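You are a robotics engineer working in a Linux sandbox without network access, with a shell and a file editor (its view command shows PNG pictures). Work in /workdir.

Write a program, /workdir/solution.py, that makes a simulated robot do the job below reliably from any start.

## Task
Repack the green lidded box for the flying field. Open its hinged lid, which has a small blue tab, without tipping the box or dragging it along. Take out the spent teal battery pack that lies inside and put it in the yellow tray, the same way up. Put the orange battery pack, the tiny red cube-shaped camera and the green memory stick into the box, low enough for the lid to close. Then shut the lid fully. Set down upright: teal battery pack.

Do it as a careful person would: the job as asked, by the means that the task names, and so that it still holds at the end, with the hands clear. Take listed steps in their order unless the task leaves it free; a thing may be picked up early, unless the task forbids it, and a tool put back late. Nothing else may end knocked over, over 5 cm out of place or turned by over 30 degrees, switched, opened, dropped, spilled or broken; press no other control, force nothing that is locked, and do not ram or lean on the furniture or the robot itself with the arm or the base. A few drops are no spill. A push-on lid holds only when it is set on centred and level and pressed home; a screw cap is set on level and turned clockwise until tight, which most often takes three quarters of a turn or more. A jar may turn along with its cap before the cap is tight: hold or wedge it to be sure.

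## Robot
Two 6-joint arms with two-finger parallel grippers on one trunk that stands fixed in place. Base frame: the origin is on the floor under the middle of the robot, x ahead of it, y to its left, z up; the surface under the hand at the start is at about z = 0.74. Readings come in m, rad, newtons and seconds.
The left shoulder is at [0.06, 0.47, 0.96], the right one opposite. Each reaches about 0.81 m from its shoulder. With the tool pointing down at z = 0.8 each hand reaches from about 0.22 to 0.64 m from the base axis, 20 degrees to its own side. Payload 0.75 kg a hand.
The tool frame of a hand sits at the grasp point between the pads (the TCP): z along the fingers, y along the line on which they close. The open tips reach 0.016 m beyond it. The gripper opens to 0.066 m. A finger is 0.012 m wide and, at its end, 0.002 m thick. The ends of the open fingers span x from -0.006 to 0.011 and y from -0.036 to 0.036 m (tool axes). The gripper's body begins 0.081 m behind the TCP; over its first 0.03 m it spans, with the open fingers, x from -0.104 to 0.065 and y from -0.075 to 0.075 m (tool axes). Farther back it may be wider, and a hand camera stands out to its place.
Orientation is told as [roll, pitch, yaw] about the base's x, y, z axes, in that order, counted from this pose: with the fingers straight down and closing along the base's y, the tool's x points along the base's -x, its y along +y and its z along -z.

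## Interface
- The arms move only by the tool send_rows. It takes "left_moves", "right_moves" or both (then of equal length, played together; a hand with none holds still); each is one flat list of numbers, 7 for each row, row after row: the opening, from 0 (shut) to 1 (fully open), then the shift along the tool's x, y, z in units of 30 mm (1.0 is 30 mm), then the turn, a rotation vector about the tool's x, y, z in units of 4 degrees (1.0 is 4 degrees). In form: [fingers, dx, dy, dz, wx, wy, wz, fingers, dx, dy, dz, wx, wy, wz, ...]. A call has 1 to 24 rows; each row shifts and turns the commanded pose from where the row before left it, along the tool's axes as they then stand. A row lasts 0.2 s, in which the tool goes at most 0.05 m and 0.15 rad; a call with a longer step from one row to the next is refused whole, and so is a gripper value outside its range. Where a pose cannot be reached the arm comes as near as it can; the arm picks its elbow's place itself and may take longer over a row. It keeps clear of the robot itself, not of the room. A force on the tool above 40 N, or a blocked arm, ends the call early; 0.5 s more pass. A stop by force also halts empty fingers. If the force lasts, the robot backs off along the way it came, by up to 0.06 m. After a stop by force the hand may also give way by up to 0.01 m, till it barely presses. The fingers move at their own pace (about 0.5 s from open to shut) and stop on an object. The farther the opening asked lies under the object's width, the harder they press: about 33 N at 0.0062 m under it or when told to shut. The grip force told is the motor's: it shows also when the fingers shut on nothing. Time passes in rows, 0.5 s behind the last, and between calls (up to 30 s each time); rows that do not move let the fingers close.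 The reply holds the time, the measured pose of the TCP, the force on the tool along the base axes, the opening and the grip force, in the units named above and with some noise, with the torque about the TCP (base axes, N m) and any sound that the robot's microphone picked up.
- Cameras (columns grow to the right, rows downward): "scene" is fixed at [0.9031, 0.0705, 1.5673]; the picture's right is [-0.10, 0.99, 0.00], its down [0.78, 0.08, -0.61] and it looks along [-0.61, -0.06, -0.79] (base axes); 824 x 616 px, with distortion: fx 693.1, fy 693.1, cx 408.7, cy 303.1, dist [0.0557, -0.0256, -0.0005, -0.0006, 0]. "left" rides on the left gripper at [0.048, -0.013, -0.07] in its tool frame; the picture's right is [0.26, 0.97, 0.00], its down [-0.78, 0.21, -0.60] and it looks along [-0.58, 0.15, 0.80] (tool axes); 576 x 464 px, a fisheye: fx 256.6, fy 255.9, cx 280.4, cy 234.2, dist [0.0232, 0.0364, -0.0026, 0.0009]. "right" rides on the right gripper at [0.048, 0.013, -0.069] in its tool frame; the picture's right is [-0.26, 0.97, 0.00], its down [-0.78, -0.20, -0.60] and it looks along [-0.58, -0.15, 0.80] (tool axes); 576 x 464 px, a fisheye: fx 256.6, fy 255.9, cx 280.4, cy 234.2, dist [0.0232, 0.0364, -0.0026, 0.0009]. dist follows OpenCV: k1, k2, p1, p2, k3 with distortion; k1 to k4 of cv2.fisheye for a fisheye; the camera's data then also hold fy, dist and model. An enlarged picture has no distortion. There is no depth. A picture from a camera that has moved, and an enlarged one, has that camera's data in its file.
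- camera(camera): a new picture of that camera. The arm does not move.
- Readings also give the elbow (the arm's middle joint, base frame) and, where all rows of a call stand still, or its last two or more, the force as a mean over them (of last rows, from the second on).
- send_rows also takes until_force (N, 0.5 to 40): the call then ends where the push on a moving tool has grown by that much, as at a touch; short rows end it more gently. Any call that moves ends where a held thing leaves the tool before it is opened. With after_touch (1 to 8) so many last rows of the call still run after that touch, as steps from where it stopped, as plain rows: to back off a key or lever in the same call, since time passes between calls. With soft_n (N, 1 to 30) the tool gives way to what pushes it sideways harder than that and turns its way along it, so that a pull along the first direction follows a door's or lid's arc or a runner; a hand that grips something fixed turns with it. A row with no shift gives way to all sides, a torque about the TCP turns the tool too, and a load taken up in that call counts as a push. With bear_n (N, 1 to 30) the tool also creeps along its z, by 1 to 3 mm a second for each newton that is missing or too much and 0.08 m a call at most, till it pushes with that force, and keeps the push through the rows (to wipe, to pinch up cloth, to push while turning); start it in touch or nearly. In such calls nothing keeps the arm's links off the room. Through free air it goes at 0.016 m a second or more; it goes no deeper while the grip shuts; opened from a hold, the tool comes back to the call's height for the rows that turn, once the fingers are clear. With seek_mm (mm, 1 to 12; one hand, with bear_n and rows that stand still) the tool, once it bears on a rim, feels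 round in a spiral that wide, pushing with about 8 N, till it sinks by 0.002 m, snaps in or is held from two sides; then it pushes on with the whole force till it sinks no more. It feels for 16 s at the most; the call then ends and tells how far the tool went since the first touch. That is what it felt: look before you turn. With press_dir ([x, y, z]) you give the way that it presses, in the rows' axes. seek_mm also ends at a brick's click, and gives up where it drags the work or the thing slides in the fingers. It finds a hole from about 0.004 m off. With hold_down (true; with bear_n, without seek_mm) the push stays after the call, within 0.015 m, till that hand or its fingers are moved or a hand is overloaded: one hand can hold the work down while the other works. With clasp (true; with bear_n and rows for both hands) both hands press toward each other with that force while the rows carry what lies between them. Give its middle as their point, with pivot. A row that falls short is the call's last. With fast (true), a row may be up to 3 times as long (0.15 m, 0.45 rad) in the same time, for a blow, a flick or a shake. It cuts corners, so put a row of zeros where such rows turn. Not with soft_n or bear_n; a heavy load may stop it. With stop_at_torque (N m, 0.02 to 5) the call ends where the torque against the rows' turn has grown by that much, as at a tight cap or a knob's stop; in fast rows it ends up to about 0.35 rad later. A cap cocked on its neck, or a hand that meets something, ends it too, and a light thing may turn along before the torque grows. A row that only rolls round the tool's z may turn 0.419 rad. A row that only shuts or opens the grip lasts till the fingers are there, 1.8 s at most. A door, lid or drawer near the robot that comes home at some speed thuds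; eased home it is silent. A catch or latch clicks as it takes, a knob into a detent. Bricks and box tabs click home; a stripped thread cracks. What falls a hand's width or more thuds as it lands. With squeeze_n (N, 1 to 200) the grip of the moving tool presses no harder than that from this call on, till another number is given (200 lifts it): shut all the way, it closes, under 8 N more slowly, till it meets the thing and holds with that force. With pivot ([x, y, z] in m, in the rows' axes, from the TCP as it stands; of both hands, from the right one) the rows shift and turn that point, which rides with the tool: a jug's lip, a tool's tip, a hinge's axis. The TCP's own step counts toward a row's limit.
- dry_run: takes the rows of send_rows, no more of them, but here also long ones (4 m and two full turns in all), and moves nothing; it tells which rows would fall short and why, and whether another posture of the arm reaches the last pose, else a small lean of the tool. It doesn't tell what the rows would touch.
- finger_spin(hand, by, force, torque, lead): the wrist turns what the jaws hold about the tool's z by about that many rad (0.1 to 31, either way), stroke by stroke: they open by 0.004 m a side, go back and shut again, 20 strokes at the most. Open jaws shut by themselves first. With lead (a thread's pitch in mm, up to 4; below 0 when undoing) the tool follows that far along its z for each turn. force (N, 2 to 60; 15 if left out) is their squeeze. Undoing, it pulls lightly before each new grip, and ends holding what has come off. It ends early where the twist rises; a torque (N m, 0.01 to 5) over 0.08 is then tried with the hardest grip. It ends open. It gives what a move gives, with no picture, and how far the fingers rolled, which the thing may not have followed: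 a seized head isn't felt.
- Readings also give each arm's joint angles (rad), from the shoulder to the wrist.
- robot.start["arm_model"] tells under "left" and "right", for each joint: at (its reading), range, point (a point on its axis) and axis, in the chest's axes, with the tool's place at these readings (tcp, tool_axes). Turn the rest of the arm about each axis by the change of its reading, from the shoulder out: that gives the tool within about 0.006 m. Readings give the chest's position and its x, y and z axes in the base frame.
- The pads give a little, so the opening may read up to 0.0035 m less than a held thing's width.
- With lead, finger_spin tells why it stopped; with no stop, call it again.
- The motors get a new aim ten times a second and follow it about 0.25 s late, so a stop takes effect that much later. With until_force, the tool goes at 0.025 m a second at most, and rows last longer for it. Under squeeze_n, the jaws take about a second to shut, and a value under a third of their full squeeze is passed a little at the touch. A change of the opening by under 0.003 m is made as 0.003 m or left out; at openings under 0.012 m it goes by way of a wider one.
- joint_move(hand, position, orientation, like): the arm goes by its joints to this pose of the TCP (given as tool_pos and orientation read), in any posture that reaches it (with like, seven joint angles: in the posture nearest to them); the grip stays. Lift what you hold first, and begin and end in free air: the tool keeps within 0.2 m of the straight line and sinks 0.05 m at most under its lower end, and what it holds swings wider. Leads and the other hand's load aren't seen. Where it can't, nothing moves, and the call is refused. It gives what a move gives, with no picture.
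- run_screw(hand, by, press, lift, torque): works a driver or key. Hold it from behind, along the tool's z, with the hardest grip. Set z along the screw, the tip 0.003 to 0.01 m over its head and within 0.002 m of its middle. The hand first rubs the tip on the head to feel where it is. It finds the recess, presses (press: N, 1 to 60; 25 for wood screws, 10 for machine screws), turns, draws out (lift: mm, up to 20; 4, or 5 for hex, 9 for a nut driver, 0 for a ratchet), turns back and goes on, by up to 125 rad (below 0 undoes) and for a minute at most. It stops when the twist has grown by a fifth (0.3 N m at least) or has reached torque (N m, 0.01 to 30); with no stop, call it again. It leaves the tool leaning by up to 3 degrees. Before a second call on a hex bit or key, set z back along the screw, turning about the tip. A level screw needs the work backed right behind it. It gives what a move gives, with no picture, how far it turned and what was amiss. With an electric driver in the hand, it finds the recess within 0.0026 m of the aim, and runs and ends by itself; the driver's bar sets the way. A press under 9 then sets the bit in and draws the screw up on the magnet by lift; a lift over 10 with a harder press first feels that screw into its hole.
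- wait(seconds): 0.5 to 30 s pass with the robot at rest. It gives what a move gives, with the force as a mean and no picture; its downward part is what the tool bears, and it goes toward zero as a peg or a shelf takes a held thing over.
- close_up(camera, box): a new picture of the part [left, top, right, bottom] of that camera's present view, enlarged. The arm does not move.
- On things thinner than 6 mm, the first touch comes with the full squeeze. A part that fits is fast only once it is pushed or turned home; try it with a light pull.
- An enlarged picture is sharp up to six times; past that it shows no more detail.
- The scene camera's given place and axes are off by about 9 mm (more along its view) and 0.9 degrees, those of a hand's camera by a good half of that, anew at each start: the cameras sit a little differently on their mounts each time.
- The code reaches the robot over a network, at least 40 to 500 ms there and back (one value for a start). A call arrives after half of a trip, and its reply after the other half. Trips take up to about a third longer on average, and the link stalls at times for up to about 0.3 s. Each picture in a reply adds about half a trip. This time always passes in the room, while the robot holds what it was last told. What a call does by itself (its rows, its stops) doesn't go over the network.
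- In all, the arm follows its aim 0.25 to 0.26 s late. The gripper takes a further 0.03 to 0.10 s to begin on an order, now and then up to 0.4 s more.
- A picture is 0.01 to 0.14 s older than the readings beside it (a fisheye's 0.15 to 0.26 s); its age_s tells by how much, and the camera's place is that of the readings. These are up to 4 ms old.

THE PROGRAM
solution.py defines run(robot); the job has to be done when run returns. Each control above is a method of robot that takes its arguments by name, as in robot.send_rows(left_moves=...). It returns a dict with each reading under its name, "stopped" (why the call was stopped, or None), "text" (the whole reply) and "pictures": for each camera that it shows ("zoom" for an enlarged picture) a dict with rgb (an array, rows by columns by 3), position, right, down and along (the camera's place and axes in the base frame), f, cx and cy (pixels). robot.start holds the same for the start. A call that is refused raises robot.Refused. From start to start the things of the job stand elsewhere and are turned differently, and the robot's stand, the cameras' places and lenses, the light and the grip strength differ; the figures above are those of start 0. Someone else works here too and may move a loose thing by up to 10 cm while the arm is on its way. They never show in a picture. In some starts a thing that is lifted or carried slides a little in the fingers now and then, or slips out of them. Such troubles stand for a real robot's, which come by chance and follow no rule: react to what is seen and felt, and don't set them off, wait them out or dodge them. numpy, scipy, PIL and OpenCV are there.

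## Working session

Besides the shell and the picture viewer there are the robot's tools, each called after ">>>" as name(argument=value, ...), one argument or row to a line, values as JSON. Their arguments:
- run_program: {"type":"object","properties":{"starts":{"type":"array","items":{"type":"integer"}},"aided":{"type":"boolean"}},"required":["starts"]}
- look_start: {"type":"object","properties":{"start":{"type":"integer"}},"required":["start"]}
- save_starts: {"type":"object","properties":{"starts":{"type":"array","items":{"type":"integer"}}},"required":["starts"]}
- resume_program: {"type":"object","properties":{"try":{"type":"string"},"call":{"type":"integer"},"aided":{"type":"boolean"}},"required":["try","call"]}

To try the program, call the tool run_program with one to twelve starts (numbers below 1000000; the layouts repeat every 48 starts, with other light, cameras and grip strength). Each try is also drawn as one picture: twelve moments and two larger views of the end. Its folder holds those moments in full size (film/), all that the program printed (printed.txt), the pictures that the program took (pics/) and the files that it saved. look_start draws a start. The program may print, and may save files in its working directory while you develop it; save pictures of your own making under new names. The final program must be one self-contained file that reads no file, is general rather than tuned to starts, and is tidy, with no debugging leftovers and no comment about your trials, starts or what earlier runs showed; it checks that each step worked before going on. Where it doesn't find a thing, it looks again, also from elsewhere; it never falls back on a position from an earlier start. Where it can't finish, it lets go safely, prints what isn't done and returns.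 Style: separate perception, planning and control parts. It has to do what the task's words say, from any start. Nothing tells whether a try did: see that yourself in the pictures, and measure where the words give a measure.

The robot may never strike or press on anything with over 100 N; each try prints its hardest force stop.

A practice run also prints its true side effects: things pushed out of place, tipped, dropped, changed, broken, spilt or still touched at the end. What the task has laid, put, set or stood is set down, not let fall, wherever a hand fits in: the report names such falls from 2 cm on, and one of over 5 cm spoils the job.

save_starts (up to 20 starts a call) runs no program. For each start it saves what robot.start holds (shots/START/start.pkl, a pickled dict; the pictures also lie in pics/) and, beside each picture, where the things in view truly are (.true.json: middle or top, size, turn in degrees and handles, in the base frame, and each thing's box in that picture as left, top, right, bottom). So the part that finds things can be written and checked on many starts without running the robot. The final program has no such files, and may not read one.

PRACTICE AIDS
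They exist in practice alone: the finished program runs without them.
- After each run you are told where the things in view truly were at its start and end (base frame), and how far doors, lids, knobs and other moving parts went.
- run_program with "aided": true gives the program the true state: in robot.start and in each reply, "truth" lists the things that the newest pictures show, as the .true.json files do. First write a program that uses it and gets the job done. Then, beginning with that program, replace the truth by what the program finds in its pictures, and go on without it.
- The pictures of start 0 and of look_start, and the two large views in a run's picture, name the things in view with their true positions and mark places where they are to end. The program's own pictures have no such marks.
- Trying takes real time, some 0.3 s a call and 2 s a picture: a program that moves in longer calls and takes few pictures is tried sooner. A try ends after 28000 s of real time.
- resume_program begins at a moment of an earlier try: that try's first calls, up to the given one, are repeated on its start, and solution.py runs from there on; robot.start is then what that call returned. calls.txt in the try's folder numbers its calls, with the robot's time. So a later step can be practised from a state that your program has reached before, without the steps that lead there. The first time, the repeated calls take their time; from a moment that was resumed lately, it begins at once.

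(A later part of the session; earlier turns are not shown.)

```bash
cd /workdir && cat src/c_planning.py
```

```text
# ----------------------------------------------------------------------------
# Planning
# ----------------------------------------------------------------------------

OPEN_WIDTH, FLOOR_SINK = 0.066, 0.016
TIP = np.array([0.004, 0.0, 0.016])
LID_HALF_OPEN, LID_OPEN = rad(58), rad(105)


def filled(low, high, radius):
    """Balls (x, y, z, radius) that fill a block."""
    lines = [np.linspace(a + 0.75 * radius, b - 0.75 * radius, max(2, round((b - a) / (1.5 * radius))))
             for a, b in zip(low, high)]
    return np.column_stack(grid(*lines, [radius]))


HAND_BODY = np.vstack([filled([-0.024, -0.076, -0.112], [0.024, 0.076, -0.078], 0.013),
                       filled([0.024, -0.028, -0.09], [0.066, 0.028, -0.063], 0.013),
                       filled([-0.122, -0.03, -0.15], [-0.03, 0.03, -0.098], 0.018),
                       [[-0.005, 0.0, z, 0.045] for z in (-0.135, -0.17, -0.2)]])


def hand_balls(width):
    """The hand at this opening as balls in the tool frame."""
    back, across, side = grid([0.0, 0.005, 0.011, 0.018, 0.027, 0.037, 0.048, 0.062, 0.076], [0, 0.5, 1], [-1, 1])
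    radius = np.minimum(0.001 + 0.16 * back, 0.011)
    low, high = -0.001 - 0.42 * back + radius, 0.009 + 0.28 * back - radius
    x = np.maximum(low, -0.018) * (1 - across) + np.minimum(high, 0.018) * across
    fingers = np.column_stack([x, side * (width / 2 + np.minimum(0.24 * back, 0.013)), TIP[2] - back, radius])
    return np.vstack([fingers, HAND_BODY])


def arm_balls(model, path, local):
    """Centres of the balls of the hand (`local`) and the arm for each joint vector of a path, and their radii."""
    elbow, wrist, tcp, tool = model.links(np.reshape(path, (-1, 6)))
    hand = tcp[:, None] + local[:, :3] @ np.swapaxes(tool, 1, 2)
    fore, upper = np.linspace(elbow, wrist, 6, axis=1), np.linspace(elbow, model.kin.shoulder, 6, axis=1)[:, 1:3]
    return np.concatenate([hand, fore, upper], 1), np.r_[local[:, 3], [0.045] * 8]


class Block:
    """An obstacle between two corners in a frame of its own; with `wall`, an open container."""

    def __init__(self, origin, axes, low, high, wall=None):
        self.middle, self.axes, self.wall = origin + axes @ np.add(low, high) / 2, axes, wall
        self.half = np.subtract(high, low) / 2
        self.extent = abs(axes) @ self.half

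    def distance(self, points):
        beyond = abs((points - self.middle) @ self.axes) - self.half
        side = np.maximum(beyond[:, 0], beyond[:, 1])
        np.maximum(beyond, 0, out=beyond)
        if self.wall:
            beyond[:, 0] += np.maximum(-side - self.wall, 0)
        return np.sqrt(np.einsum("ij,ij->i", beyond, beyond))


class Obstacles:
    """What an arm must keep clear of: the table, the robot's stand, the things, clutter and the other arm."""

    NEAR = 0.04
    WHOLE_HAND = np.array([[0, 0, -0.02, 0.05], [0, 0, -0.09, 0.085], [-0.07, 0, -0.125, 0.07]])

    def __init__(self, things, clutter, postures):
        self.things, self.clutter, self.postures = things, clutter, postures
        self.blocks = [Block(np.zeros(3), np.eye(3), [-0.2, -0.6, 0.7], [0.182, 0.6, 0.835]),
                       Block(np.zeros(3), np.eye(3), [-0.12, -0.04, 0.8], [-0.02, 0.04, 1.8])]
        for name, thing in things.items():
            x, y, z = thing.shape.size * [0.5, 0.5, 1]
            if name == "box":
                self.blocks += [Block(thing.hinge, thing.lid_axes, [-x, -0.161, 0], [x, 0.003, 0.004]),
                                Block(thing.hinge, thing.lid_axes, [-0.015, -0.172, -0.001], [0.015, -0.16, 0.005])]
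                z = BOX_HEIGHT
            hollow = name == "tray" or name == "box" and thing.pose[3] > 0.5
            self.blocks.append(Block(thing.origin, thing.axes, [-x, -y, 0], [x, y, z], 0.004 if hollow else None))
        self.arms = {model: arm_balls(model, q, self.WHOLE_HAND) for model, q in postures.items()}

    def changed(self, **things):
        """The same with these things elsewhere, or (None) left out."""
        things = {name: thing for name, thing in {**self.things, **things}.items() if thing is not None}
        return Obstacles(things, self.clutter, self.postures)

    def with_lid(self, angle):
        box = self.things["box"]
        return self.changed(box=Placed(box.shape, [*box.pose[:3], angle]))

    def clearance(self, model, path, balls, sink=0.0):
        """For each joint vector the least gap to an obstacle (up to NEAR), and the least height over clutter.
        The table counts as lower by `sink`."""
        centres, radii = arm_balls(model, path, balls)
        above = centres[..., 2] - radii - TABLE_Z
        gap = np.minimum((above + sink).min(1), self.NEAR)
        low, high = centres.min(0) - radii[:, None] - self.NEAR, centres.max(0) + radii[:, None] + self.NEAR
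        for block in self.blocks:
            near = np.all((low < block.middle + block.extent) & (high > block.middle - block.extent), 1)
            if near.any():
                distance = block.distance(centres[:, near].reshape(-1, 3)).reshape(len(centres), -1)
                gap = np.minimum(gap, (distance - radii[near]).min(1))
        for other, ((spots,), sizes) in self.arms.items():
            for spot, size in zip(spots, sizes + 0.02) if other is not model else ():
                near = np.all((low < spot + size) & (high > spot - size), 1)
                if near.any():
                    gap = np.minimum(gap, (np.linalg.norm(centres[:, near] - spot, axis=2) - radii[near]).min(1) - size)
        heights = self.clutter.height_at(centres)
        return gap, np.where(heights > 0, above - heights, 1.0).min(1)

    def hide(self, target, eyes):
        """For each eye, whether something stands between it and a point."""
        lines = np.linspace(eyes, target, 40, axis=1)[:, :-3].reshape(-1, 3)
        gaps = np.min([block.distance(lines) for block in self.blocks], 0)
        return gaps.reshape(len(eyes), -1).min(1) < 0.008

    def cost(self, model, path, balls, least=0.001):
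        """How awkward each joint vector is near the table: tight, over clutter, stretched or near a joint's limit.
        Infinite if it is out of reach or nearer than `least` to an obstacle."""
        path = np.reshape(path, (-1, 6))
        cost, usable = np.full(len(path), np.inf), np.flatnonzero(np.isfinite(path).all(1))
        if len(usable) > 30:
            usable = usable[self.clearance(model, path[usable], balls[::7], sink=FLOOR_SINK)[0] > least]
        if len(usable):
            q = path[usable]
            gap, over = self.clearance(model, q, balls, sink=FLOOR_SINK)
            span = np.linalg.norm(model.links(q)[1] - model.kin.shoulder, axis=1)
            strains = [(0.013 - gap) / 0.005, np.minimum(0.005 - over, 0.05) / 0.007, (span - 0.525) / 0.022,
                       (0.45 - q[:, 4]) / 0.2, (abs(q[:, 5]) - 2.7) / 0.3, (abs(q[:, 3]) - 1.5) / 0.5]
            cost[usable] = np.where((gap > least) & (span < 0.601), (np.maximum(strains, 0) ** 2).sum(0), np.inf)
        return cost


def joint_line(begin, end, step=0.012):
    """Joint vectors from begin (left out) to end, with the hand moving about `step` from one to the next."""
    travel = abs(end - begin) @ [0.55, 0.55, 0.4, 0.2, 0.2, 0.1]
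    return np.linspace(begin, end, int(travel / step / 1.5) + 2)[1:]


def exits(model, q):
    """Ways out of a tight place, each as its corners from q on: a step aside, then one up and back."""
    position, tool = model.pose(q)
    inward = unit((model.kin.shoulder - position) * [1, 1, 0])
    ways = []
    for aside in 0.05 * np.array([0 * Z, -tool[:, 2], X, -X, Y, -Y]):
        for height, back in zip(*grid([0.0, 0.05, 0.12, 0.2], [0.0, 0.12])):
            steps = [step for step in (aside, height * Z + back * inward) if step.any()]
            corners = model.solve(position + np.cumsum([0 * Z, *steps], 0), tool)[1:]
            if np.all(abs(corners - q) < 1.2):
                ways.append([tuple(corner) for corner in (q, *corners)])
    return ways


def route(obstacles, model, begin, end, balls):
    """Corners of a free joint path from begin to end, or None. Near its ends it may be as tight as they are."""
    random = np.random.default_rng(0)
    ends = np.array([begin, end])
    positions, (end_gaps, end_overs) = model.pose(ends)[0], obstacles.clearance(model, ends, balls)

    @functools.cache
    def room(a, b):
        """The least gap on a leg, and whether it stays clear of clutter."""
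        path = joint_line(np.array(a), np.array(b))
        gap, over = obstacles.clearance(model, path, balls)
        away = 0.25 * np.linalg.norm(model.pose(path)[0][:, None] - positions, axis=2)
        gap = np.where(gap > (end_gaps - 0.003 + away).min(1), 1.0, gap)
        return gap.min(), np.all(over > np.minimum(0.01, (end_overs - 0.01 + away).min(1)))

    def free(corners, margin, heed_clutter):
        rooms = (room(a, b) for a, b in zip(corners, corners[1:]))
        return all(gap > margin and (clear or not heed_clutter) for gap, clear in rooms)

    def length(corners):
        return np.linalg.norm(np.diff(corners, axis=0) * [3, 3, 2, 1, 1, 0.5], axis=1).sum() + 0.1 * len(corners)

    def detour(first, last):
        middle = first + random.uniform(0, 1, 6) * np.subtract(last, first) + random.normal(0, 0.25, 6) * [1, 1, 1, 0, 1, 0]
        return tuple(np.clip(middle, np.maximum(model.kin.low, [-9, -9, -9, -9, 0.2, -9]) + 0.1, model.kin.high - 0.1))

    if free([tuple(begin), tuple(end)], 0.025, True):
        return [end]
    ways = [exits(model, q) for q in ends]
    for demands in ((0.025, True), (0.012, True), (0.012, False), (0.005, False)):
        firsts, lasts = ([way for way in own if free(way, *demands)] for own in ways)
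        pairs = [(first, last[::-1]) for first in firsts for last in lasts]
        options = [first + last for first, last in pairs]
        options += [first + [detour(first[-1], last[0])] + last for first, last in pairs[::len(pairs) // 200 + 1]]
        options.sort(key=length)
        for corners in (options[i] for i in np.unique(np.geomspace(1, len(options), 120).astype(int) - 1)):
            if free(corners, *demands):
                return np.array(corners[1:])
    return None


def rest_joints(model):
    """A posture off to the arm's own side, out of the way of the other arm and the scene camera."""
    return np.array([-0.25 * np.sign(model.kin.shoulder[1]), -0.2, 1.75, 0.0, 1.5, 0.0])


def viewpoints(obstacles, model, target, distance, near):
    """Postures from which the hand's camera sees a point from about this distance, those like `near` first."""
    heading, tilt, spin = grid(rad(np.arange(0, 360, 30)), rad([0, 15, 30, 45]), rad(np.arange(0, 360, 45)))
    tools = rot_z(heading) @ rot_y(tilt) @ rot_z(spin) @ DOWN
    sight = tools @ unit([-0.15, 0.0, 1.0])
    q = model.solve(target - distance * sight - tools @ [0.048, 0.0, -0.07], tools)
    cost = obstacles.cost(model, q, hand_balls(OPEN_WIDTH), least=0.03) + (tilt / rad(35)) ** 2
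    cost += np.nan_to_num(((q - near) ** 2).sum(1)) + 6 * obstacles.hide(target, target - distance * sight)
    return [q[i] for i in np.argsort(cost) if np.isfinite(cost[i])]


def way_out(obstacles, model, q, height, loads):
    """The best straight path up and away from q, and its cost, for a hand that is each of `loads` (balls) on it."""
    position, tool = model.pose(q)
    best = None, np.inf
    for direction, price in ((unit(Z - tool[:, 2]), 0.0), (Z, 0.1), (-tool[:, 2], 0.2), (unit(0.5 * Z - tool[:, 2] + 0.4 * unit(model.kin.shoulder - position)), 0.5)):
        path = model.line(q, position + direction * height / direction[2], step=0.012) if price < best[1] else None
        if path is not None:
            cost = price + max(obstacles.cost(model, [q, *path], balls).max() for balls in loads)
            best = min(best, (np.vstack([q, path]), cost), key=lambda option: option[1])
    return best


class Grip:
    """How a thing may be taken. Styles: height of the fingertips, play of the open jaws, price. The hand may
    lean across the thing or be skewed (degrees), and lie off its middle; it may be set down with a tilt."""

    def __init__(self, styles, leans, skews, offsets, tilts):
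        self.styles, self.offsets = np.array(styles), offsets
        self.leans, self.skews, self.tilts = (sorted({*angles, *np.negative(angles)}) for angles in (leans, skews, tilts))


GRIPS = {
    "teal pack": Grip([(0.018, 0.022, 0), (0.026, 0.014, 1.5)], [0, 8], [0, 12, 24, 36], [0, -0.015, 0.015], [0]),
    "orange pack": Grip([(0.013, 0.022, 0), (0.016, 0.012, 1), (0.025, 0.01, 3)],
                        [0, 6, 12], [0, 12, 24], [0, -0.015, 0.015], [0, 10]),
    "camera": Grip([(0.003, 0.018, 0), (0.006, 0.01, 1.2)], [0, 8, 16, 24], [0, 12], [0], [0, 12, 24]),
    "stick": Grip([(0.0012, 0.016, 0), (0.0012, 0.009, 1.2)], [0, 6, 12], [0, 12, 24, 36], [0, -0.008, 0.008], [0, 10, 20]),
}


class Grasp:
    """A thing's place in the hand, and the path up from where the hand takes it."""

    def __init__(self, name, model, choice, opening, origin, axes):
        self.name, self.model, self.choice, self.opening = name, model, choice, opening
        self.origin, self.axes, self.width = origin, axes, SHAPES[name].size[1]
        x, y, z = SHAPES[name].size * [0.5, 0.5, 1]
        points = np.column_stack(grid(np.linspace(-x, x, 7), [-y, 0, y], [0, z / 2, z]))
        self.balls = np.vstack([hand_balls(self.width), np.c_[origin + points @ axes.T, np.zeros(len(points))]])
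        self.corners = origin + block([-x, -y, 0], [x, y, z]) @ axes.T
        self.path, self.cost = None, np.inf

    def thing(self, q, floor):
        """The thing as it stands when the hand lets go of it at q."""
        position, tool = self.model.pose(q)
        heading = tool @ self.axes[:, 0]
        pose = [*(position + tool @ self.origin)[:2], np.arctan2(heading[1], heading[0]), 0.0]
        return Placed(SHAPES[self.name], pose, floor)


def lift_height(floor):
    """Out of the box a thing has to rise over the rim; from the table a little less will do."""
    return max(TABLE_Z + BOX_HEIGHT + 0.024 - floor, 0.06) if floor > TABLE_Z + TRAY_FLOOR else 0.06


def cheapest(obstacles, model, q, prices, balls, least, count=500):
    """Indices of the usable joint vectors among those of lowest price, with their whole cost, best first."""
    reached = np.flatnonzero(np.isfinite(q).all(1) & np.isfinite(prices))
    reached = reached[np.argsort(prices[reached])]
    indices, costs = np.zeros(0, int), np.zeros(0)
    for first in range(0, len(reached), count):
        batch = reached[first:first + count]
        if len(costs) > 40 and np.sort(costs)[40] < prices[batch[0]]:
            break
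        cost = prices[batch] + obstacles.cost(model, q[batch], balls, least)
        indices, costs = np.r_[indices, batch[np.isfinite(cost)]], np.r_[costs, cost[np.isfinite(cost)]]
    return indices[np.argsort(costs)], np.sort(costs)


def grasps(obstacles, name, model, like=None):
< truncated lines 279-361 >
... * askew, upright=True)


def placings(obstacles, grasp, spots, count=1):
    """The best ways to set a held thing down, each as the path up from there and its cost."""
    model, others, size = grasp.model, obstacles.changed(**{grasp.name: None}), SHAPES[grasp.name].size
    if spots.support:
        support = others.things[spots.support]
        others = others.changed(**{spots.support: Placed(support.shape, support.pose, support.floor - FLOOR_SINK)})
    index, tilt = grid(range(len(spots.yaws)), rad([0] if spots.upright else GRIPS[grasp.name].tilts))
    tools = rot_z(spots.yaws[index]) @ rot_y(tilt) @ grasp.axes.T
    foot = SHAPES[grasp.name].parts[0].high[0] * abs(np.sin(tilt))
    q = model.solve(spots.points[index] + foot[:, None] * Z - tools @ grasp.origin, tools)
    loads = [grasp.balls, hand_balls(release_width(grasp))]
    price = spots.prices[index] + (foot / 0.004) ** 2 + ((q[:, 5] - grasp.path[0, 5]) / 4) ** 2
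    indices, _ = cheapest(others, model, q, price, np.vstack([loads[0][len(loads[1]):], loads[1]]), 0.004)
    found, used = [], []
    for i in indices[:30 * count]:
        if all(np.linalg.norm(spots.points[index[i]] - point) > 0.02 for point in used) or count == 1:
            path, rest = way_out(others, model, q[i], lift_height(spots.floor), loads)
            if path is not None:
                found.append((path, price[i] + rest))
                used.append(spots.points[index[i]])
        if len(found) == count + 2:
            break
    return sorted(found, key=lambda placing: placing[1])[:count]


def release_width(grasp):
    return grasp.width + 0.011


class Transfer:
    """A grasp, and the spots to which it is to take a thing; `staged` if these are only on the way."""

    def __init__(self, grasp, spots, cost, staged=False):
        self.grasp, self.spots, self.cost, self.staged = grasp, spots, cost, staged


def all_grasps(obstacles, name, models):
    return sorted((grasp for model in models for grasp in grasps(obstacles, name, model)), key=lambda grasp: grasp.cost)


def grasp_cost(obstacles, name, models):
    return min([grasp.cost for grasp in all_grasps(obstacles, name, models)], default=np.inf)


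def direct_transfer(obstacles, options, homes):
    """Of these grasps (best first), the one that serves best to take a thing to one of the sets of spots."""
    best = Transfer(None, None, np.inf)
    for spots in homes:
        for grasp in options:
            if grasp.cost + spots.prices.min() + 1.5 > best.cost:
                break
            for _, cost in placings(obstacles, grasp, spots):
                if grasp.cost + cost < best.cost:
                    best = Transfer(grasp, spots, grasp.cost + cost)
    return best


def staged_transfer(obstacles, later, options, models, homes):
    """The best move of a thing to a spot on the table from which, among the `later` obstacles, it can go on."""
    best = Transfer(None, None, np.inf)
    for second in sorted(models, key=lambda model: np.linalg.norm(homes[0].points.mean(0) - model.kin.shoulder)):
        if not options or best.grasp:
            break
        name = options[0].name
        first = direct_transfer(obstacles, options, [spots_on_table(obstacles, name, second.kin.shoulder)])
        for path, cost in placings(obstacles, first.grasp, first.spots, 3) if first.grasp else []:
            thing = first.grasp.thing(path[0], TABLE_Z)
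            then = later.changed(**{name: thing})
            cost += first.grasp.cost + direct_transfer(then, grasps(then, name, second), homes).cost
            if cost < best.cost:
                spot = Spots(thing.origin[None], thing.pose[2:3], np.zeros(1), upright=True)
                best = Transfer(first.grasp, spot, cost, staged=True)
            if best.cost < first.cost + 6:
                break
    return best


def best_transfer(obstacles, options, models, homes):
    """The next move that brings a thing home: at one go or, where that is awkward, by a stage."""
    direct = direct_transfer(obstacles, options, homes)
    if direct.cost < 8 + options[0].cost:
        return direct
    staged = staged_transfer(obstacles, obstacles, options, models, homes)
    return staged if staged.cost + 4 < direct.cost else direct


def early_transfer(obstacles, name, models, homes):
    """The move, if one is needed before the box is opened, of a thing that the open lid would shield.
    It allows for the little that the box gives way as its catch is undone."""
    box = obstacles.things["box"]
    later = obstacles.changed(box=Placed(box.shape, [*box.point(0.006 * Y)[:2], box.pose[2], LID_OPEN]))
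    shielded = grasp_cost(later, name, models)
    options = all_grasps(obstacles, name, models) if shielded > 8 else []
    return staged_transfer(obstacles, later, [grasp for grasp in options if grasp.cost < shielded - 3], models, homes)


class Stroke:
    """A path on which shut fingertips lead the lid or push a thing. Its first and last poses are clear of it."""

    def __init__(self, model, path, cost):
        self.model, self.path, self.cost = model, path, cost


def free_run(obstacles, name, direction):
    """How far a thing can slide in this direction without meeting anything or nearing the table's edge."""
    thing, runs = obstacles.things[name], np.arange(0.0, 0.125, 0.005)
    x, y = thing.shape.size[:2] / 2
    points = thing.point(np.column_stack(grid([-x, 0, x], [-y, 0, y], [0.004]))) + runs[:, None, None] * direction
    gaps = np.min([block.distance(points.reshape(-1, 3)) for block in obstacles.changed(**{name: None}).blocks], 0)
    gaps = gaps.reshape(len(runs), -1)
    inside = np.all(gaps >= np.minimum(0.7 * gaps[0], 0.004), 1)
    middles = thing.origin + runs[:, None] * direction
    safe = obstacles.clutter.edge_distance(middles) > np.minimum(obstacles.clutter.edge_distance(middles[0]) - 0.003, 0.04)
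    return runs[max(np.cumprod(inside & safe & (obstacles.clutter.height_at(middles) < 0.015)).sum() - 1, 0)]


def nudge(obstacles, name, model, direction, run):
    """The best stroke of this arm that slides a thing so far in this direction."""
    thing, others, balls = obstacles.things[name], obstacles.changed(**{name: None}), hand_balls(0.0)
    lean, pitch, spin = grid([0, -12, 12, -24, 24, -36, 36, -48, 48], [0, 12, 24, 36], [0, 90, 180, 270])
    heading = rot_z(np.arctan2(direction[1], direction[0]))
    tools = heading @ rot_x(rad(lean)) @ rot_y(rad(-pitch)) @ rot_z(rad(spin)) @ DOWN
    price = (lean / 40) ** 2 + ((pitch - 24) / 24) ** 2 + (spin % 180 == 0)
    behind = abs(direction @ thing.axes) @ thing.shape.size / 2 + 0.01
    height = GRIPS[name].styles[0, 0] + 0.001 + 0.005 * abs(tools[:, 2, 0])
    begins = thing.origin - behind * direction + height[:, None] * Z - tools @ TIP
    shift = (run + 0.01) * direction
    q = model.solve(begins, tools)
    cost = price + others.cost(model, q, balls) + others.cost(model, model.solve(begins + shift, tools), balls)
    for i in np.argsort(cost)[:min(np.isfinite(cost).sum(), 12)]:
        push = model.line(q[i], begins[i] + shift, step=0.008)
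        if push is not None and np.isfinite(others.cost(model, push, balls)).all():
            down, _ = way_out(obstacles, model, q[i], lift_height(thing.floor), [balls])
            up, _ = way_out(others, model, push[-2], lift_height(thing.floor), [balls])
            if down is not None and up is not None:
                return Stroke(model, np.vstack([down[::-1], push, up]), cost[i])
    return Stroke(model, None, np.inf)


def freeing_stroke(obstacles, name, models):
    """A short push that brings a thing which no grasp fits towards a place where one does."""
    thing, best = obstacles.things[name], Stroke(None, None, np.inf)
    for angle in rad(np.arange(0, 360, 15)):
        direction = thing.axes @ rot_z(angle) @ X
        for run in np.arange(0.03, free_run(obstacles, name, direction) + 0.001, 0.03):
            stroke = min((nudge(obstacles, name, model, direction, min(run, 0.06)) for model in models), key=lambda s: s.cost)
            stroke.cost += run / 0.015 + 4 * np.sin(2 * angle) ** 2
            if stroke.cost >= best.cost:
                break
            moved = Placed(thing.shape, thing.pose + np.r_[run * direction, 0], thing.floor)
            stroke.cost += grasp_cost(obstacles.changed(**{name: moved}), name, models)
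            best = min(best, stroke, key=lambda stroke: stroke.cost)
    return best


class Brace:
    """A hand set against a long wall of the box: the tool's point that touches, and its pose in the box's frame."""

    def __init__(self, model, opening, tip, point, tool, price):
        self.model, self.opening, self.price = model, opening, price
        self.tip, self.point, self.tool = np.array(tip), np.array(point), tool
        self.inward, self.end = -np.sign(point[1]) * Y, np.sign(point[0])

    def joints(self, box, gap=0.0, rise=0.0):
        """The joints with the hand off the wall, or higher."""
        tool = box.axes @ self.tool
        return self.model.solve(box.point(self.point - gap * self.inward + rise * Z) - tool @ self.tip, tool)

    def approach(self, box):
        return np.array([self.joints(box, gap, rise) for gap, rise in ((0.06, 0.06), (0.018, 0.0), (0.003, 0.0))])


PRY_OPENING, PRY_ROLL = 0.046, rad(19)


def catch_braces(obstacles, models):
    """The hands' places for undoing the catch, and their cost. The front hand has one fingertip just under the
    seam of the lid and the other lower, under the tab; the rear hand pushes against it."""
    box, others = obstacles.things["box"], obstacles.changed(box=None)
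    front, rear = sorted(models, key=lambda model: box.local(model.kin.shoulder)[1])
    end = np.sign(box.local(front.kin.shoulder)[0])
    fronts, rears = [], []
    for tilt in (40, 44, 48, 52, 56):
        tool = rot_z(end * rad(3)) @ rot_x(rad(tilt)) @ rot_z(rad(-90)) @ DOWN @ rot_z(-end * PRY_ROLL)
        fronts.append(Brace(front, PRY_OPENING, [0.009, end * (PRY_OPENING / 2 + 0.001), 0.016],
                            [end * (PRY_OPENING + 0.006), -BOX_HALF[1], 0.064], tool, ((tilt - 48) / 8) ** 2))
    for tilt, flip, yaw in zip(*grid([30, 36, 42, 50, 58, 66], [0, 180], [0, 15, 30, 45])):
        tool = rot_z(-end * rad(yaw)) @ rot_x(rad(-tilt)) @ rot_z(rad(flip - 90)) @ DOWN
        rears.append(Brace(rear, 0.0, [0.009 if flip else -0.001, 0.0, 0.016], [end * 0.052, BOX_HALF[1], 0.062], tool,
                           ((tilt - 44) / 12) ** 2 + (yaw / 30) ** 2 + flip / 360))

    def cost(brace):
        path = [*brace.approach(box), brace.joints(box, -0.004)]
        return brace.price + others.cost(brace.model, path, hand_balls(brace.opening)).max()

    front, rear = min(fronts, key=cost), min(rears, key=cost)
    return front, rear, cost(front) + cost(rear)


def lid_stroke(obstacles, models, angles, tracks, facing, spread):
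    """The best stroke through these angles of the lid. Each track gives the fingertips' place at each angle, in
    the coordinates of the shut box, and a price. The fingers point within `spread` of `facing` (same axes)."""
    box = obstacles.things["box"]
    lids = [Placed(box.shape, [*box.pose[:3], angle]) for angle in angles]
    scenes = [obstacles.with_lid(max(angle, 0.0)) for angle in angles]
    heading, tilt, spin = grid(rad(np.arange(0, 360, 15)), rad([8, 20, 32, 44, 52, 60, 70, 80, 90]), rad([0, 90, 180, 270]))
    tools = rot_z(heading) @ rot_y(tilt) @ rot_z(spin) @ DOWN
    balls = hand_balls(0.0)
    balls = balls[balls[:, 2] < -0.015]

    def clear_of(lid, point, axes):
        away = unit(-axes[..., 2] - 0.3 * np.sign(facing[2]) * lid.lid_axes[:, 2])
        return lid.lid_point(point) + 0.035 * away - axes @ TIP

    def ends(model, point, index):
        askew = np.arccos(np.clip(tools[:, :, 2] @ lids[index].lid_axes @ unit(facing), -1, 1))
        q = model.solve(lids[index].lid_point(point) - tools @ TIP, tools)
        price = np.where(askew < spread, 2 * (askew / spread) ** 2, np.inf)
        chosen, cost = (values[:80] for values in cheapest(scenes[index], model, q, price, balls, 0.004, count=150))
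        off = model.solve(clear_of(lids[index], point, tools[chosen]), tools[chosen])
        return tools[chosen], q[chosen], cost + scenes[index].cost(model, off, balls)

    def stroke(model, track, first, last):
        axes = turn(np.linspace(0, 1, len(angles))[:, None] * turn_vector(last @ first.T)) @ first
        positions = np.array([lid.lid_point(point) for lid, point in zip(lids, track)]) - axes @ TIP
        path = model.through(np.vstack([clear_of(lids[0], track[0], first), positions, clear_of(lids[-1], track[-1], last)]),
                             np.array([first, *axes, last]))
        if path is None:
            return Stroke(model, None, np.inf)
        return Stroke(model, path, max(scene.cost(model, q, balls)[0] for scene, q in zip(scenes, path[1:])))

    options = []
    for model in models:
        for track, price in tracks:
            (firsts, q0, cost0), (lasts, q1, cost1) = ends(model, track[0], 0), ends(model, track[-1], -1)
            swing = np.arccos(np.clip((np.einsum("aij,bij->ab", firsts, lasts) - 1) / 2, -1, 1))
            cost = price + cost0[:, None] + cost1 + 2 * swing ** 2 + 0.2 * ((q0[:, None] - q1) ** 2).sum(2)
            for a, b in zip(*np.unravel_index(np.argsort(cost, None)[:8], cost.shape)):
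                options.append((cost[a, b], model, track, firsts[a], lasts[b]))
    best = Stroke(None, None, np.inf)
    for cost, *option in sorted(options, key=lambda option: option[0])[:40]:
        if cost + 0.5 < best.cost:
            found = stroke(*option)
            found.cost += cost
            best = min(best, found, key=lambda stroke: stroke.cost)
    return best


def lifting_stroke(obstacles, models):
    """From under the tab to half open."""
    box = obstacles.things["box"]
    models = [min(models, key=lambda model: box.local(model.kin.shoulder)[1])]
    angles = np.linspace(box.pose[3] - rad(10), LID_HALF_OPEN, 18)
    radius = np.interp(angles, rad([3, 35]), [0.167, 0.148])
    tracks = [(HINGE + np.c_[0 * radius, -radius, 0 * radius - 0.004], 0.0)]
    return lid_stroke(obstacles, models, angles, tracks, [0, 1, 0.3], rad(68))


def pushing_stroke(obstacles, models, target):
    """From the lid's present angle to the target, on its inner face to open it or on its outer face to shut it."""
    box = obstacles.things["box"]
    way = np.sign(target - box.pose[3])
    angles = np.linspace(box.pose[3], target, int(abs(target - box.pose[3]) / rad(5)) + 2)
    end = np.sign(box.local(models[0].kin.shoulder)[0])
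    tracks = [(np.tile(HINGE + [end * along, -radius, 0.0015 - 0.004 * way], (len(angles), 1)),
               (along / 0.09) ** 2 + (0.148 - radius) / 0.01)
              for along, radius in zip(*grid([0.0, 0.05, 0.1], [0.148, 0.12] if target else [0.148]))]
    return lid_stroke(obstacles, models, angles, tracks, way * Z, rad(68 if target else 55))
```

```bash
cd /workdir && sed -n 276,365p src/c_planning.py
```

```text
def grasps(obstacles, name, model, like=None):
    """The best way for this arm to take a thing at each pitch of the hand, best first; with `like`,
    that grasp alone if it still fits."""
    thing, grip = obstacles.things[name], GRIPS[name]
    choices = np.array(grid([0, 180], np.arange(-50, 51, 10), grip.leans, grip.skews, grip.offsets,
                            range(len(grip.styles)))) if like is None else like.choice[:, None]
    flip, pitch, lean, skew, offset, style = choices
    tip_height, play, price = grip.styles[style.astype(int)].T
    price = price + (pitch / 40) ** 2 + (1.7 * lean / max(grip.leans)) ** 2 + (skew / 18) ** 2 + (offset / 0.016) ** 2
    axes = rot_z(thing.pose[2] + rad(skew))
    tools = axes @ rot_x(rad(lean)) @ rot_y(rad(pitch)) @ rot_z(rad(flip)) @ DOWN
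    width = thing.shape.size[1] / np.cos(rad(skew)) + 0.012 * np.tan(rad(abs(skew)))
    opening = np.minimum(np.round((width + play) / 0.002) * 0.002, OPEN_WIDTH)
    height = tip_height + 0.005 * abs(tools[:, 2, 0]) + opening / 2 * abs(tools[:, 2, 1])
    middles = thing.point(offset[:, None] * X)
    positions = middles + height[:, None] * Z - tools @ TIP
    q = model.solve(positions, tools)
    others, cost = obstacles.changed(**{name: None}), price.copy()
    for value in np.unique(opening):
        cost[opening == value] += others.cost(model, q[opening == value], hand_balls(value))
    found, tries = {}, {}
    for i in np.argsort(cost)[:np.isfinite(cost).sum()]:
        kind = flip[i], pitch[i]
        tries[kind] = tries.get(kind, 0) + 1
        if tries[kind] > 4 or kind in found and found[kind].cost < cost[i] + 1:
            continue
        origin = middles[i] - offset[i] * axes[i, :, 0] - positions[i]
        grasp = Grasp(name, model, choices[:, i], opening[i], origin @ tools[i], tools[i].T @ axes[i])
        grasp.path, rest = way_out(others, model, q[i], lift_height(thing.floor), [hand_balls(opening[i]), grasp.balls])
        grasp.cost = price[i] + rest
        if grasp.cost < (found[kind].cost if kind in found else np.inf):
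            found[kind] = grasp
    return sorted(found.values(), key=lambda grasp: grasp.cost)


class Spots:
    """Places where a thing may be set down: points on one floor or on top of a `support`, yaws, and prices."""

    def __init__(self, points, yaws, prices, upright=False, support=None):
        self.points, self.yaws, self.prices, self.upright = points, yaws, prices, upright
        self.floor, self.support = points[0, 2], support


def spots_in_tray(tray):
    x, y, yaw = grid([0, -0.01, 0.01], [0, -0.01, 0.01], rad(np.arange(0, 360, 15)))
    points = tray.point(np.c_[x, y, 0 * x + TRAY_FLOOR])
    return Spots(points, tray.pose[2] + yaw, (x ** 2 + y ** 2) / 0.012 ** 2 + np.sin(yaw) ** 2, upright=True)


def spots_in_box(box, name, waiting, shoulders):
    """While other things are `waiting`, a spot costs by the share of the floor within easy reach that it takes up."""
    x, y = grid(np.linspace(-0.09, 0.09, 13), np.linspace(-0.054, 0.054, 7))
    points = box.point(np.c_[x, y, 0 * x + BOX_FLOOR])
    front = min(shoulders, key=lambda shoulder: box.local(shoulder)[1])
    ease = np.clip((0.69 - np.linalg.norm((points - front)[:, :2], axis=1)) / 0.08, 0.01, 1)
    taken = np.exp(-(np.linalg.norm(points[:, None] - points, axis=2) / (SHAPES[name].size[0] / 2 + 0.025)) ** 2)
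    index, yaw = grid(range(len(points)), rad(np.arange(0, 360, 15)))
    price = 12 * min(waiting, 2) * (taken @ ease) / ease.sum()
    return Spots(points[index], box.pose[2] + yaw, price[index] - price.min() + 0.2 * np.sin(2 * yaw) ** 2)


def spots_on_pack(pack):
    """On top of the orange pack, where a flat thing still lies well below the lid."""
    x, yaw = grid([0.0, -0.008, 0.008], rad(np.arange(0, 360, 15)))
    points = pack.point(np.c_[x, 0 * x, 0 * x + pack.shape.size[2]])
    return Spots(points, pack.pose[2] + yaw, 8 + (x / 0.008) ** 2 + 3 * np.sin(yaw) ** 2, True, "orange pack")


def spots_on_table(obstacles, name, shoulder):
    """Bare places with room round them where a thing lies handy for the arm at this shoulder."""
    clutter, size = obstacles.clutter, SHAPES[name].size
    bare = ndimage.binary_closing(clutter.bare & (clutter.heights == 0), iterations=2)
    points = clutter.feet[::3, ::3][ndimage.distance_transform_edt(bare)[::3, ::3] * clutter.CELL > size[1] / 2]
    room = points[:, 0] - 0.17
    for other, thing in obstacles.things.items():
        if other != name:
            beyond = np.maximum(abs(thing.local(points)[:, :2]) - thing.shape.size[:2] / 2, 0)
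            room = np.minimum(room, np.linalg.norm(beyond, axis=1))
    reach = points - shoulder
    price = (np.maximum(np.hypot(reach[:, 0], reach[:, 1]) - 0.52, 0) / 0.04) ** 2
    price += (np.maximum(0.065 - room, 0) / 0.015) ** 2 + (points[:, 1] / 0.15) ** 2
    index, yaw = grid(np.argsort(price)[:70], rad(np.arange(0, 360, 15)))
    askew = np.sin(yaw - np.arctan2(reach[index, 1], reach[index, 0])) ** 2
    return Spots(points[index], yaw, price[index] + 2 * askew, upright=True)


def placings(obstacles, grasp, spots, count=1):
    """The best ways to set a held thing down, each as the path up from there and its cost."""
```

```bash
cd /workdir && sed -n 1,300p src/e_task.py
```

```text
# ----------------------------------------------------------------------------
# The job
# ----------------------------------------------------------------------------

class Setback(Exception):
    """A step did not work; it may be tried anew from the state in which things now are."""


class Worker:
    """Looking and getting about."""

    def __init__(self, robot):
        self.models = [ArmModel(robot.start, side) for side in ("left", "right")]
        self.rig, self.world = Rig(robot, self.models), World(self.models)
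        self.arms, self.held = self.rig.arms, None
        self.world.observe(robot.start["pictures"]["scene"])
        for arm in self.arms.values():
            self.world.observe(robot.start["pictures"][arm.side], arm.model, arm.q, arm.width)
        for arm in self.arms.values():
            self.rig.align(arm)

    def obstacles(self, parked=True):
        """What is in the way, with the other arm parked or where it is now."""
        things = {name: self.world[name] for name in self.world.floors}
        postures = {model: rest_joints(model) if parked else arm.q for model, arm in self.arms.items()}
        return Obstacles(things, self.world.clutter, postures)

    def look(self, arm=None):
        """Take in a picture of this arm's camera, or of the scene camera; returns the names of what it showed."""
        if arm is None:
            return self.world.observe(self.rig.picture("scene"), held=self.held).found
        self.rig.hold(arm)
        return self.world.observe(self.rig.picture(arm.side), arm.model, arm.q, arm.width, self.held).found

    def follow(self, arm, path):
        if not self.rig.move({arm: path}):
            raise Setback(f"the {arm.side} arm was stopped")

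    def glide(self, arm, path, step):
        """Follow a path at about this step a row."""
        self.follow(arm, np.vstack([joint_line(a, b, step) for a, b in zip([arm.goal, *path], path)]))

    def travel(self, arm, q, opening=None):
        """Go to q by a free way, with the fingers set to this opening on the way."""
        if not np.isfinite(q).all():
            raise Setback(f"that is out of the {arm.side} arm's reach")
        holding = self.held and self.held.model is arm.model
        opening = arm.opening if opening is None or holding else opening
        balls = self.held.balls if holding else np.vstack([hand_balls(arm.opening), hand_balls(opening)])
        corners = route(self.obstacles(parked=False), arm.model, arm.goal, q, balls)
        if corners is None:
            self.follow(arm, arm.shifted(-0.04 * arm.model.pose(arm.goal)[1][:, 2]))
            raise Setback(f"no free way for the {arm.side} arm")
        arm.opening = opening
        legs = [joint_line(a, b, 0.02 if holding else 0.03) for a, b in zip([arm.goal, *corners], corners)]
        self.follow(arm, np.vstack([[*leg, leg[-1]] for leg in legs]))

    def park(self, arm):
        if np.any(abs(arm.goal - rest_joints(arm.model)) > 0.1):
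            self.travel(arm, rest_joints(arm.model))

    def take_turn(self, model):
        """The arm of this model, once the other is out of its way."""
        for other, arm in self.arms.items():
            if other is not model:
                self.park(arm)
        return self.arms[model]

    def overview(self):
        """Look with the scene camera, with both arms out of its way."""
        for arm in self.arms.values():
            self.park(arm)
        return self.look()

    def view(self, model, target, distance):
        """Look at a point from about this distance with this arm, if it can."""
        for q in viewpoints(self.obstacles(), model, target, distance, self.arms[model].goal)[:1]:
            arm = self.take_turn(model)
            self.travel(arm, q, OPEN_WIDTH)
            return self.look(arm)
        return []

    def nearest_first(self, spot):
        return sorted(self.models, key=lambda model: np.linalg.norm(spot - model.kin.shoulder))

    def find(self, name):
        """Unless a thing's place is known, look for it: from the scene camera, then all over the table,
        beginning where it was lost."""
        if name in self.world or name in self.overview():
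            return
        spots = [self.world[holder].origin for holder in ("box", "tray") if holder in self.world]
        spots += [np.array([x, y, TABLE_Z]) for y in (0.12, 0.28, -0.06, -0.24) for x in (0.3, 0.5)]
        if name in self.world.leads:
            lead = self.world.leads[name]
            spots = sorted([lead, *spots], key=lambda spot: np.linalg.norm(spot - lead))
        for arm_rank in (0, 1):
            for spot in spots:
                if name in self.view(self.nearest_first(spot)[arm_rank], spot, 0.27):
                    return
        raise Setback(f"the {name} is nowhere to be seen")

    def survey(self):
        """Let each arm look at the box from two places or more, which also shows how far its readings are off."""
        self.find("box")
        for model in self.models:
            for count, (offset, distance) in enumerate(((0.06, 0.34), (0.14, 0.24), (0.22, 0.2), (0.0, 0.22))):
                if count < 2 or model not in self.world.fingers_seen:
                    middle = self.world["box"].origin
                    self.view(model, middle + offset * unit((model.kin.shoulder - middle) * [1, 1, 0]), distance)
        return True


class Catch:
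    """Undoing the catch. With the box clamped between the hands, one fingertip of the front hand bears down in
    the seam under the lid, and the hand rolls about it till the other fingertip has lifted the tab."""

    DOWN_FORCE = 10.0

    def __init__(self, worker, front, rear):
        self.worker, self.rig, self.box = worker, worker.rig, worker.world["box"]
        self.front, self.rear = front, rear
        self.pry, self.stay = worker.arms[front.model], worker.arms[rear.model]

    def heights(self):
        """Of the fingertip at the seam and of the one under the tab."""
        return [self.box.local(self.pry.point(self.front.tip * [1, side, 1]))[2] for side in (1, -1)]

    def below_seam(self):
        pry = self.pry
        below = self.worker.world.below_seam(self.rig.picture(pry.side), pry.model, pry.q, self.front.tip)
        trace("below", round(below * 1e3, 1))
        return below

    def steered(self, q, rise=0.0, roll=0.0):
        weights = np.diag([0.25, 1, 1]) @ self.box.axes.T
        return self.pry.model.steer(q, self.front.tip, rise * Z, self.front.end * roll, weights)

    def go(self, q, slow=1):
        done = self.rig.move({self.pry: [q], self.stay: [self.stay.goal]}, slow)
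        trace("catch", self.box.local(self.pry.point(self.front.tip, q))[2].round(4) * 1e3, self.box.local(self.pry.point(self.front.tip)) * 1e3, round(self.heights()[1] * 1e3, 1), self.box.local(self.stay.point(self.rear.tip)) * 1e3, "A", self.box.local(self.pry.point(self.front.tip * [1, -1, 1]))[:2] * 1e3, "roll", round((self.pry.aim - self.pry.q)[5] * 30 / PRY_OPENING * self.front.end))
        if not done:
            raise Setback("an arm was stopped at the catch")

    def clamp(self, force, down=0.0):
        self.pry.push(force * self.box.axes @ self.front.inward - down * Z, self.front.tip)
        self.stay.push(force * self.box.axes @ self.rear.inward - down / 2 * Z, self.rear.tip)
        trace("clamp", force, down)
        self.go(self.pry.goal, slow=4)

    def find_seam(self):
        """Slide the fingertip up the wall till the picture shows it caught in the seam, and let the box down again."""
        start, rise, belows = self.pry.goal, 0.0, [self.below_seam()]
        seam = self.heights()[0] + belows[0]
        while rise < 0.02:
            rise += 0.003 if belows[-1] > 0.003 else 0.0015
            self.go(self.steered(start, rise))
            belows.append(self.below_seam())
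            lifted = self.heights()[0] + belows[-1] - seam
            if belows[-1] > 0.002:
                seam += lifted / 2
            caught = belows[-1] < 0.0015 and lifted > 0.0012 and belows[-2] - belows[-1] < 0.0006
            if caught or lifted > 0.004 or belows[-1] < -0.003:
                break
        self.go(self.steered(start, rise - max(lifted, 0.0) - 0.001))

    def prise(self):
        start, seam = self.pry.goal, self.heights()[0]
        for roll in np.arange(rad(5), 2 * PRY_ROLL, rad(2.5)):
            self.go(self.steered(start, roll=roll))
            pivot, lifter = self.heights()
            if abs(pivot - seam) > 0.005 or lifter > pivot:
                break

    def undo(self, squeeze):
        try:
            self.pry.push(np.zeros(3))
            self.go(self.steered(self.pry.goal, self.front.point[2] - self.heights()[0]))
            for force in (6, 12):
                self.clamp(force)
            self.find_seam()
            self.clamp(squeeze, self.DOWN_FORCE)
            self.prise()
            for share in (0.4, 0.0):
                self.clamp(share * squeeze, share * self.DOWN_FORCE)
        finally:
            self.worker.world.disturb(LID_RESTING / 2)
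            for arm in (self.pry, self.stay):
                arm.push(np.zeros(3))
            self.rig.move({self.pry: self.pry.shifted(self.box.axes @ [0, -0.03, 0.012], 0.006),
                           self.stay: self.stay.shifted(self.box.axes @ [0, 0.003, 0])})
        self.worker.follow(self.pry, self.pry.shifted(self.box.axes @ [0, -0.04, 0.04]))
        self.worker.look(self.pry)


class Lid:
    """Opening and shutting the box."""

    def __init__(self, worker):
        self.worker, self.rig, self.world = worker, worker.rig, worker.world
        self.squeeze = 25.0

    def angle(self):
        return self.world["box"].pose[3]

    def is_known(self):
        return self.world.lid_spread() < LID_KNOWN and (self.angle() > LID_DOWN or self.world.latched is not None)

    def is_shut(self):
        return self.angle() < LID_DOWN and self.world.latched

    def measure(self):
        """Look till it is known how far the lid stands open or, if it is down, whether its catch holds."""
        worker = self.worker
        looks = [self.inspect if self.angle() < LID_DOWN else worker.look, worker.overview, self.inspect]
        looks += [lambda model=model: worker.view(model, self.world["box"].origin, 0.36) for model in worker.models]
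        for look in looks:
            if not self.is_known():
                look()
        if not self.is_known():
            raise Setback("the lid cannot be made out")

    def inspect(self):
        """Look at the seam of the lid from the front."""
        worker = self.worker
        front, _, _ = catch_braces(worker.obstacles(), worker.models)
        arm = worker.take_turn(front.model)
        worker.travel(arm, front.approach(self.world["box"])[0], OPEN_WIDTH)
        self.world.set_lid(self.angle(), 0.2)
        worker.look(arm)

    def open_further(self):
        """One step towards the open lid; True if it is seen to be open."""
        self.measure()
        if self.angle() > LID_OPEN - rad(9):
            return True
        if self.is_shut():
            self.undo_catch()
        elif self.angle() < rad(35):
            self.lead(lifting_stroke(self.worker.obstacles(parked=False), self.worker.models), LID_HALF_OPEN)
        else:
            self.push(LID_OPEN)
        return False

    def shut_further(self):
        """One step towards the shut lid; True if it is seen to be shut."""
        self.measure()
        if self.is_shut():
            return True
        self.push(LID_HALF_OPEN if self.angle() > LID_HALF_OPEN + rad(15) else 0.0)
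        return False

    def place_braces(self):
        """Bring both hands close to their walls, looking on the way."""
        worker = self.worker
        *braces, cost = catch_braces(worker.obstacles(), worker.models)
        if not np.isfinite(cost):
            raise Setback("no room for the hands at the catch")
        planned = self.world["box"]
        for brace in braces:
            arm = worker.arms[brace.model]
            worker.travel(arm, brace.approach(self.world["box"])[0], brace.opening)
            for stage in (1, 2):
                worker.look(arm)
                box = self.world["box"]
                q = brace.approach(box)[stage]
                if np.linalg.norm(box.origin - planned.origin) > 0.02 or not np.isfinite(q).all():
                    raise Setback("the box has been moved")
                worker.glide(arm, [q], 0.012)
                self.rig.settle(arm)
            arm.push(np.zeros(3))
            self.rig.hold(arm)
        return braces

    def undo_catch(self):
        catch = Catch(self.worker, *self.place_braces())
        squeeze, self.squeeze = self.squeeze, min(self.squeeze + 3, 31)
        catch.undo(squeeze)

    def push(self, target):
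        stroke = pushing_stroke(self.worker.obstacles(), self.worker.models, target)
        if stroke.model:
            self.worker.take_turn(stroke.model)
        self.lead(stroke, target)

    def lead(self, stroke, target):
        worker = self.worker
        if stroke.path is None:
            raise Setback("no arm can get at the lid")
        arm = worker.arms[stroke.model]
        trace("stroke", arm.side, round(stroke.cost, 1), round(np.degrees(target)))
        worker.travel(arm, stroke.path[0], 0.0)
        self.rig.settle(arm)
        try:
            worker.glide(arm, stroke.path[1:-1], 0.007)
        finally:
            _, back, up = self.world["box"].local(arm.point(TIP)) - HINGE
            self.world.disturb(np.clip(np.arctan2(up, -back), *sorted([self.angle(), target])))
        trace("led", arm.lag(TIP) * 1e3)
```

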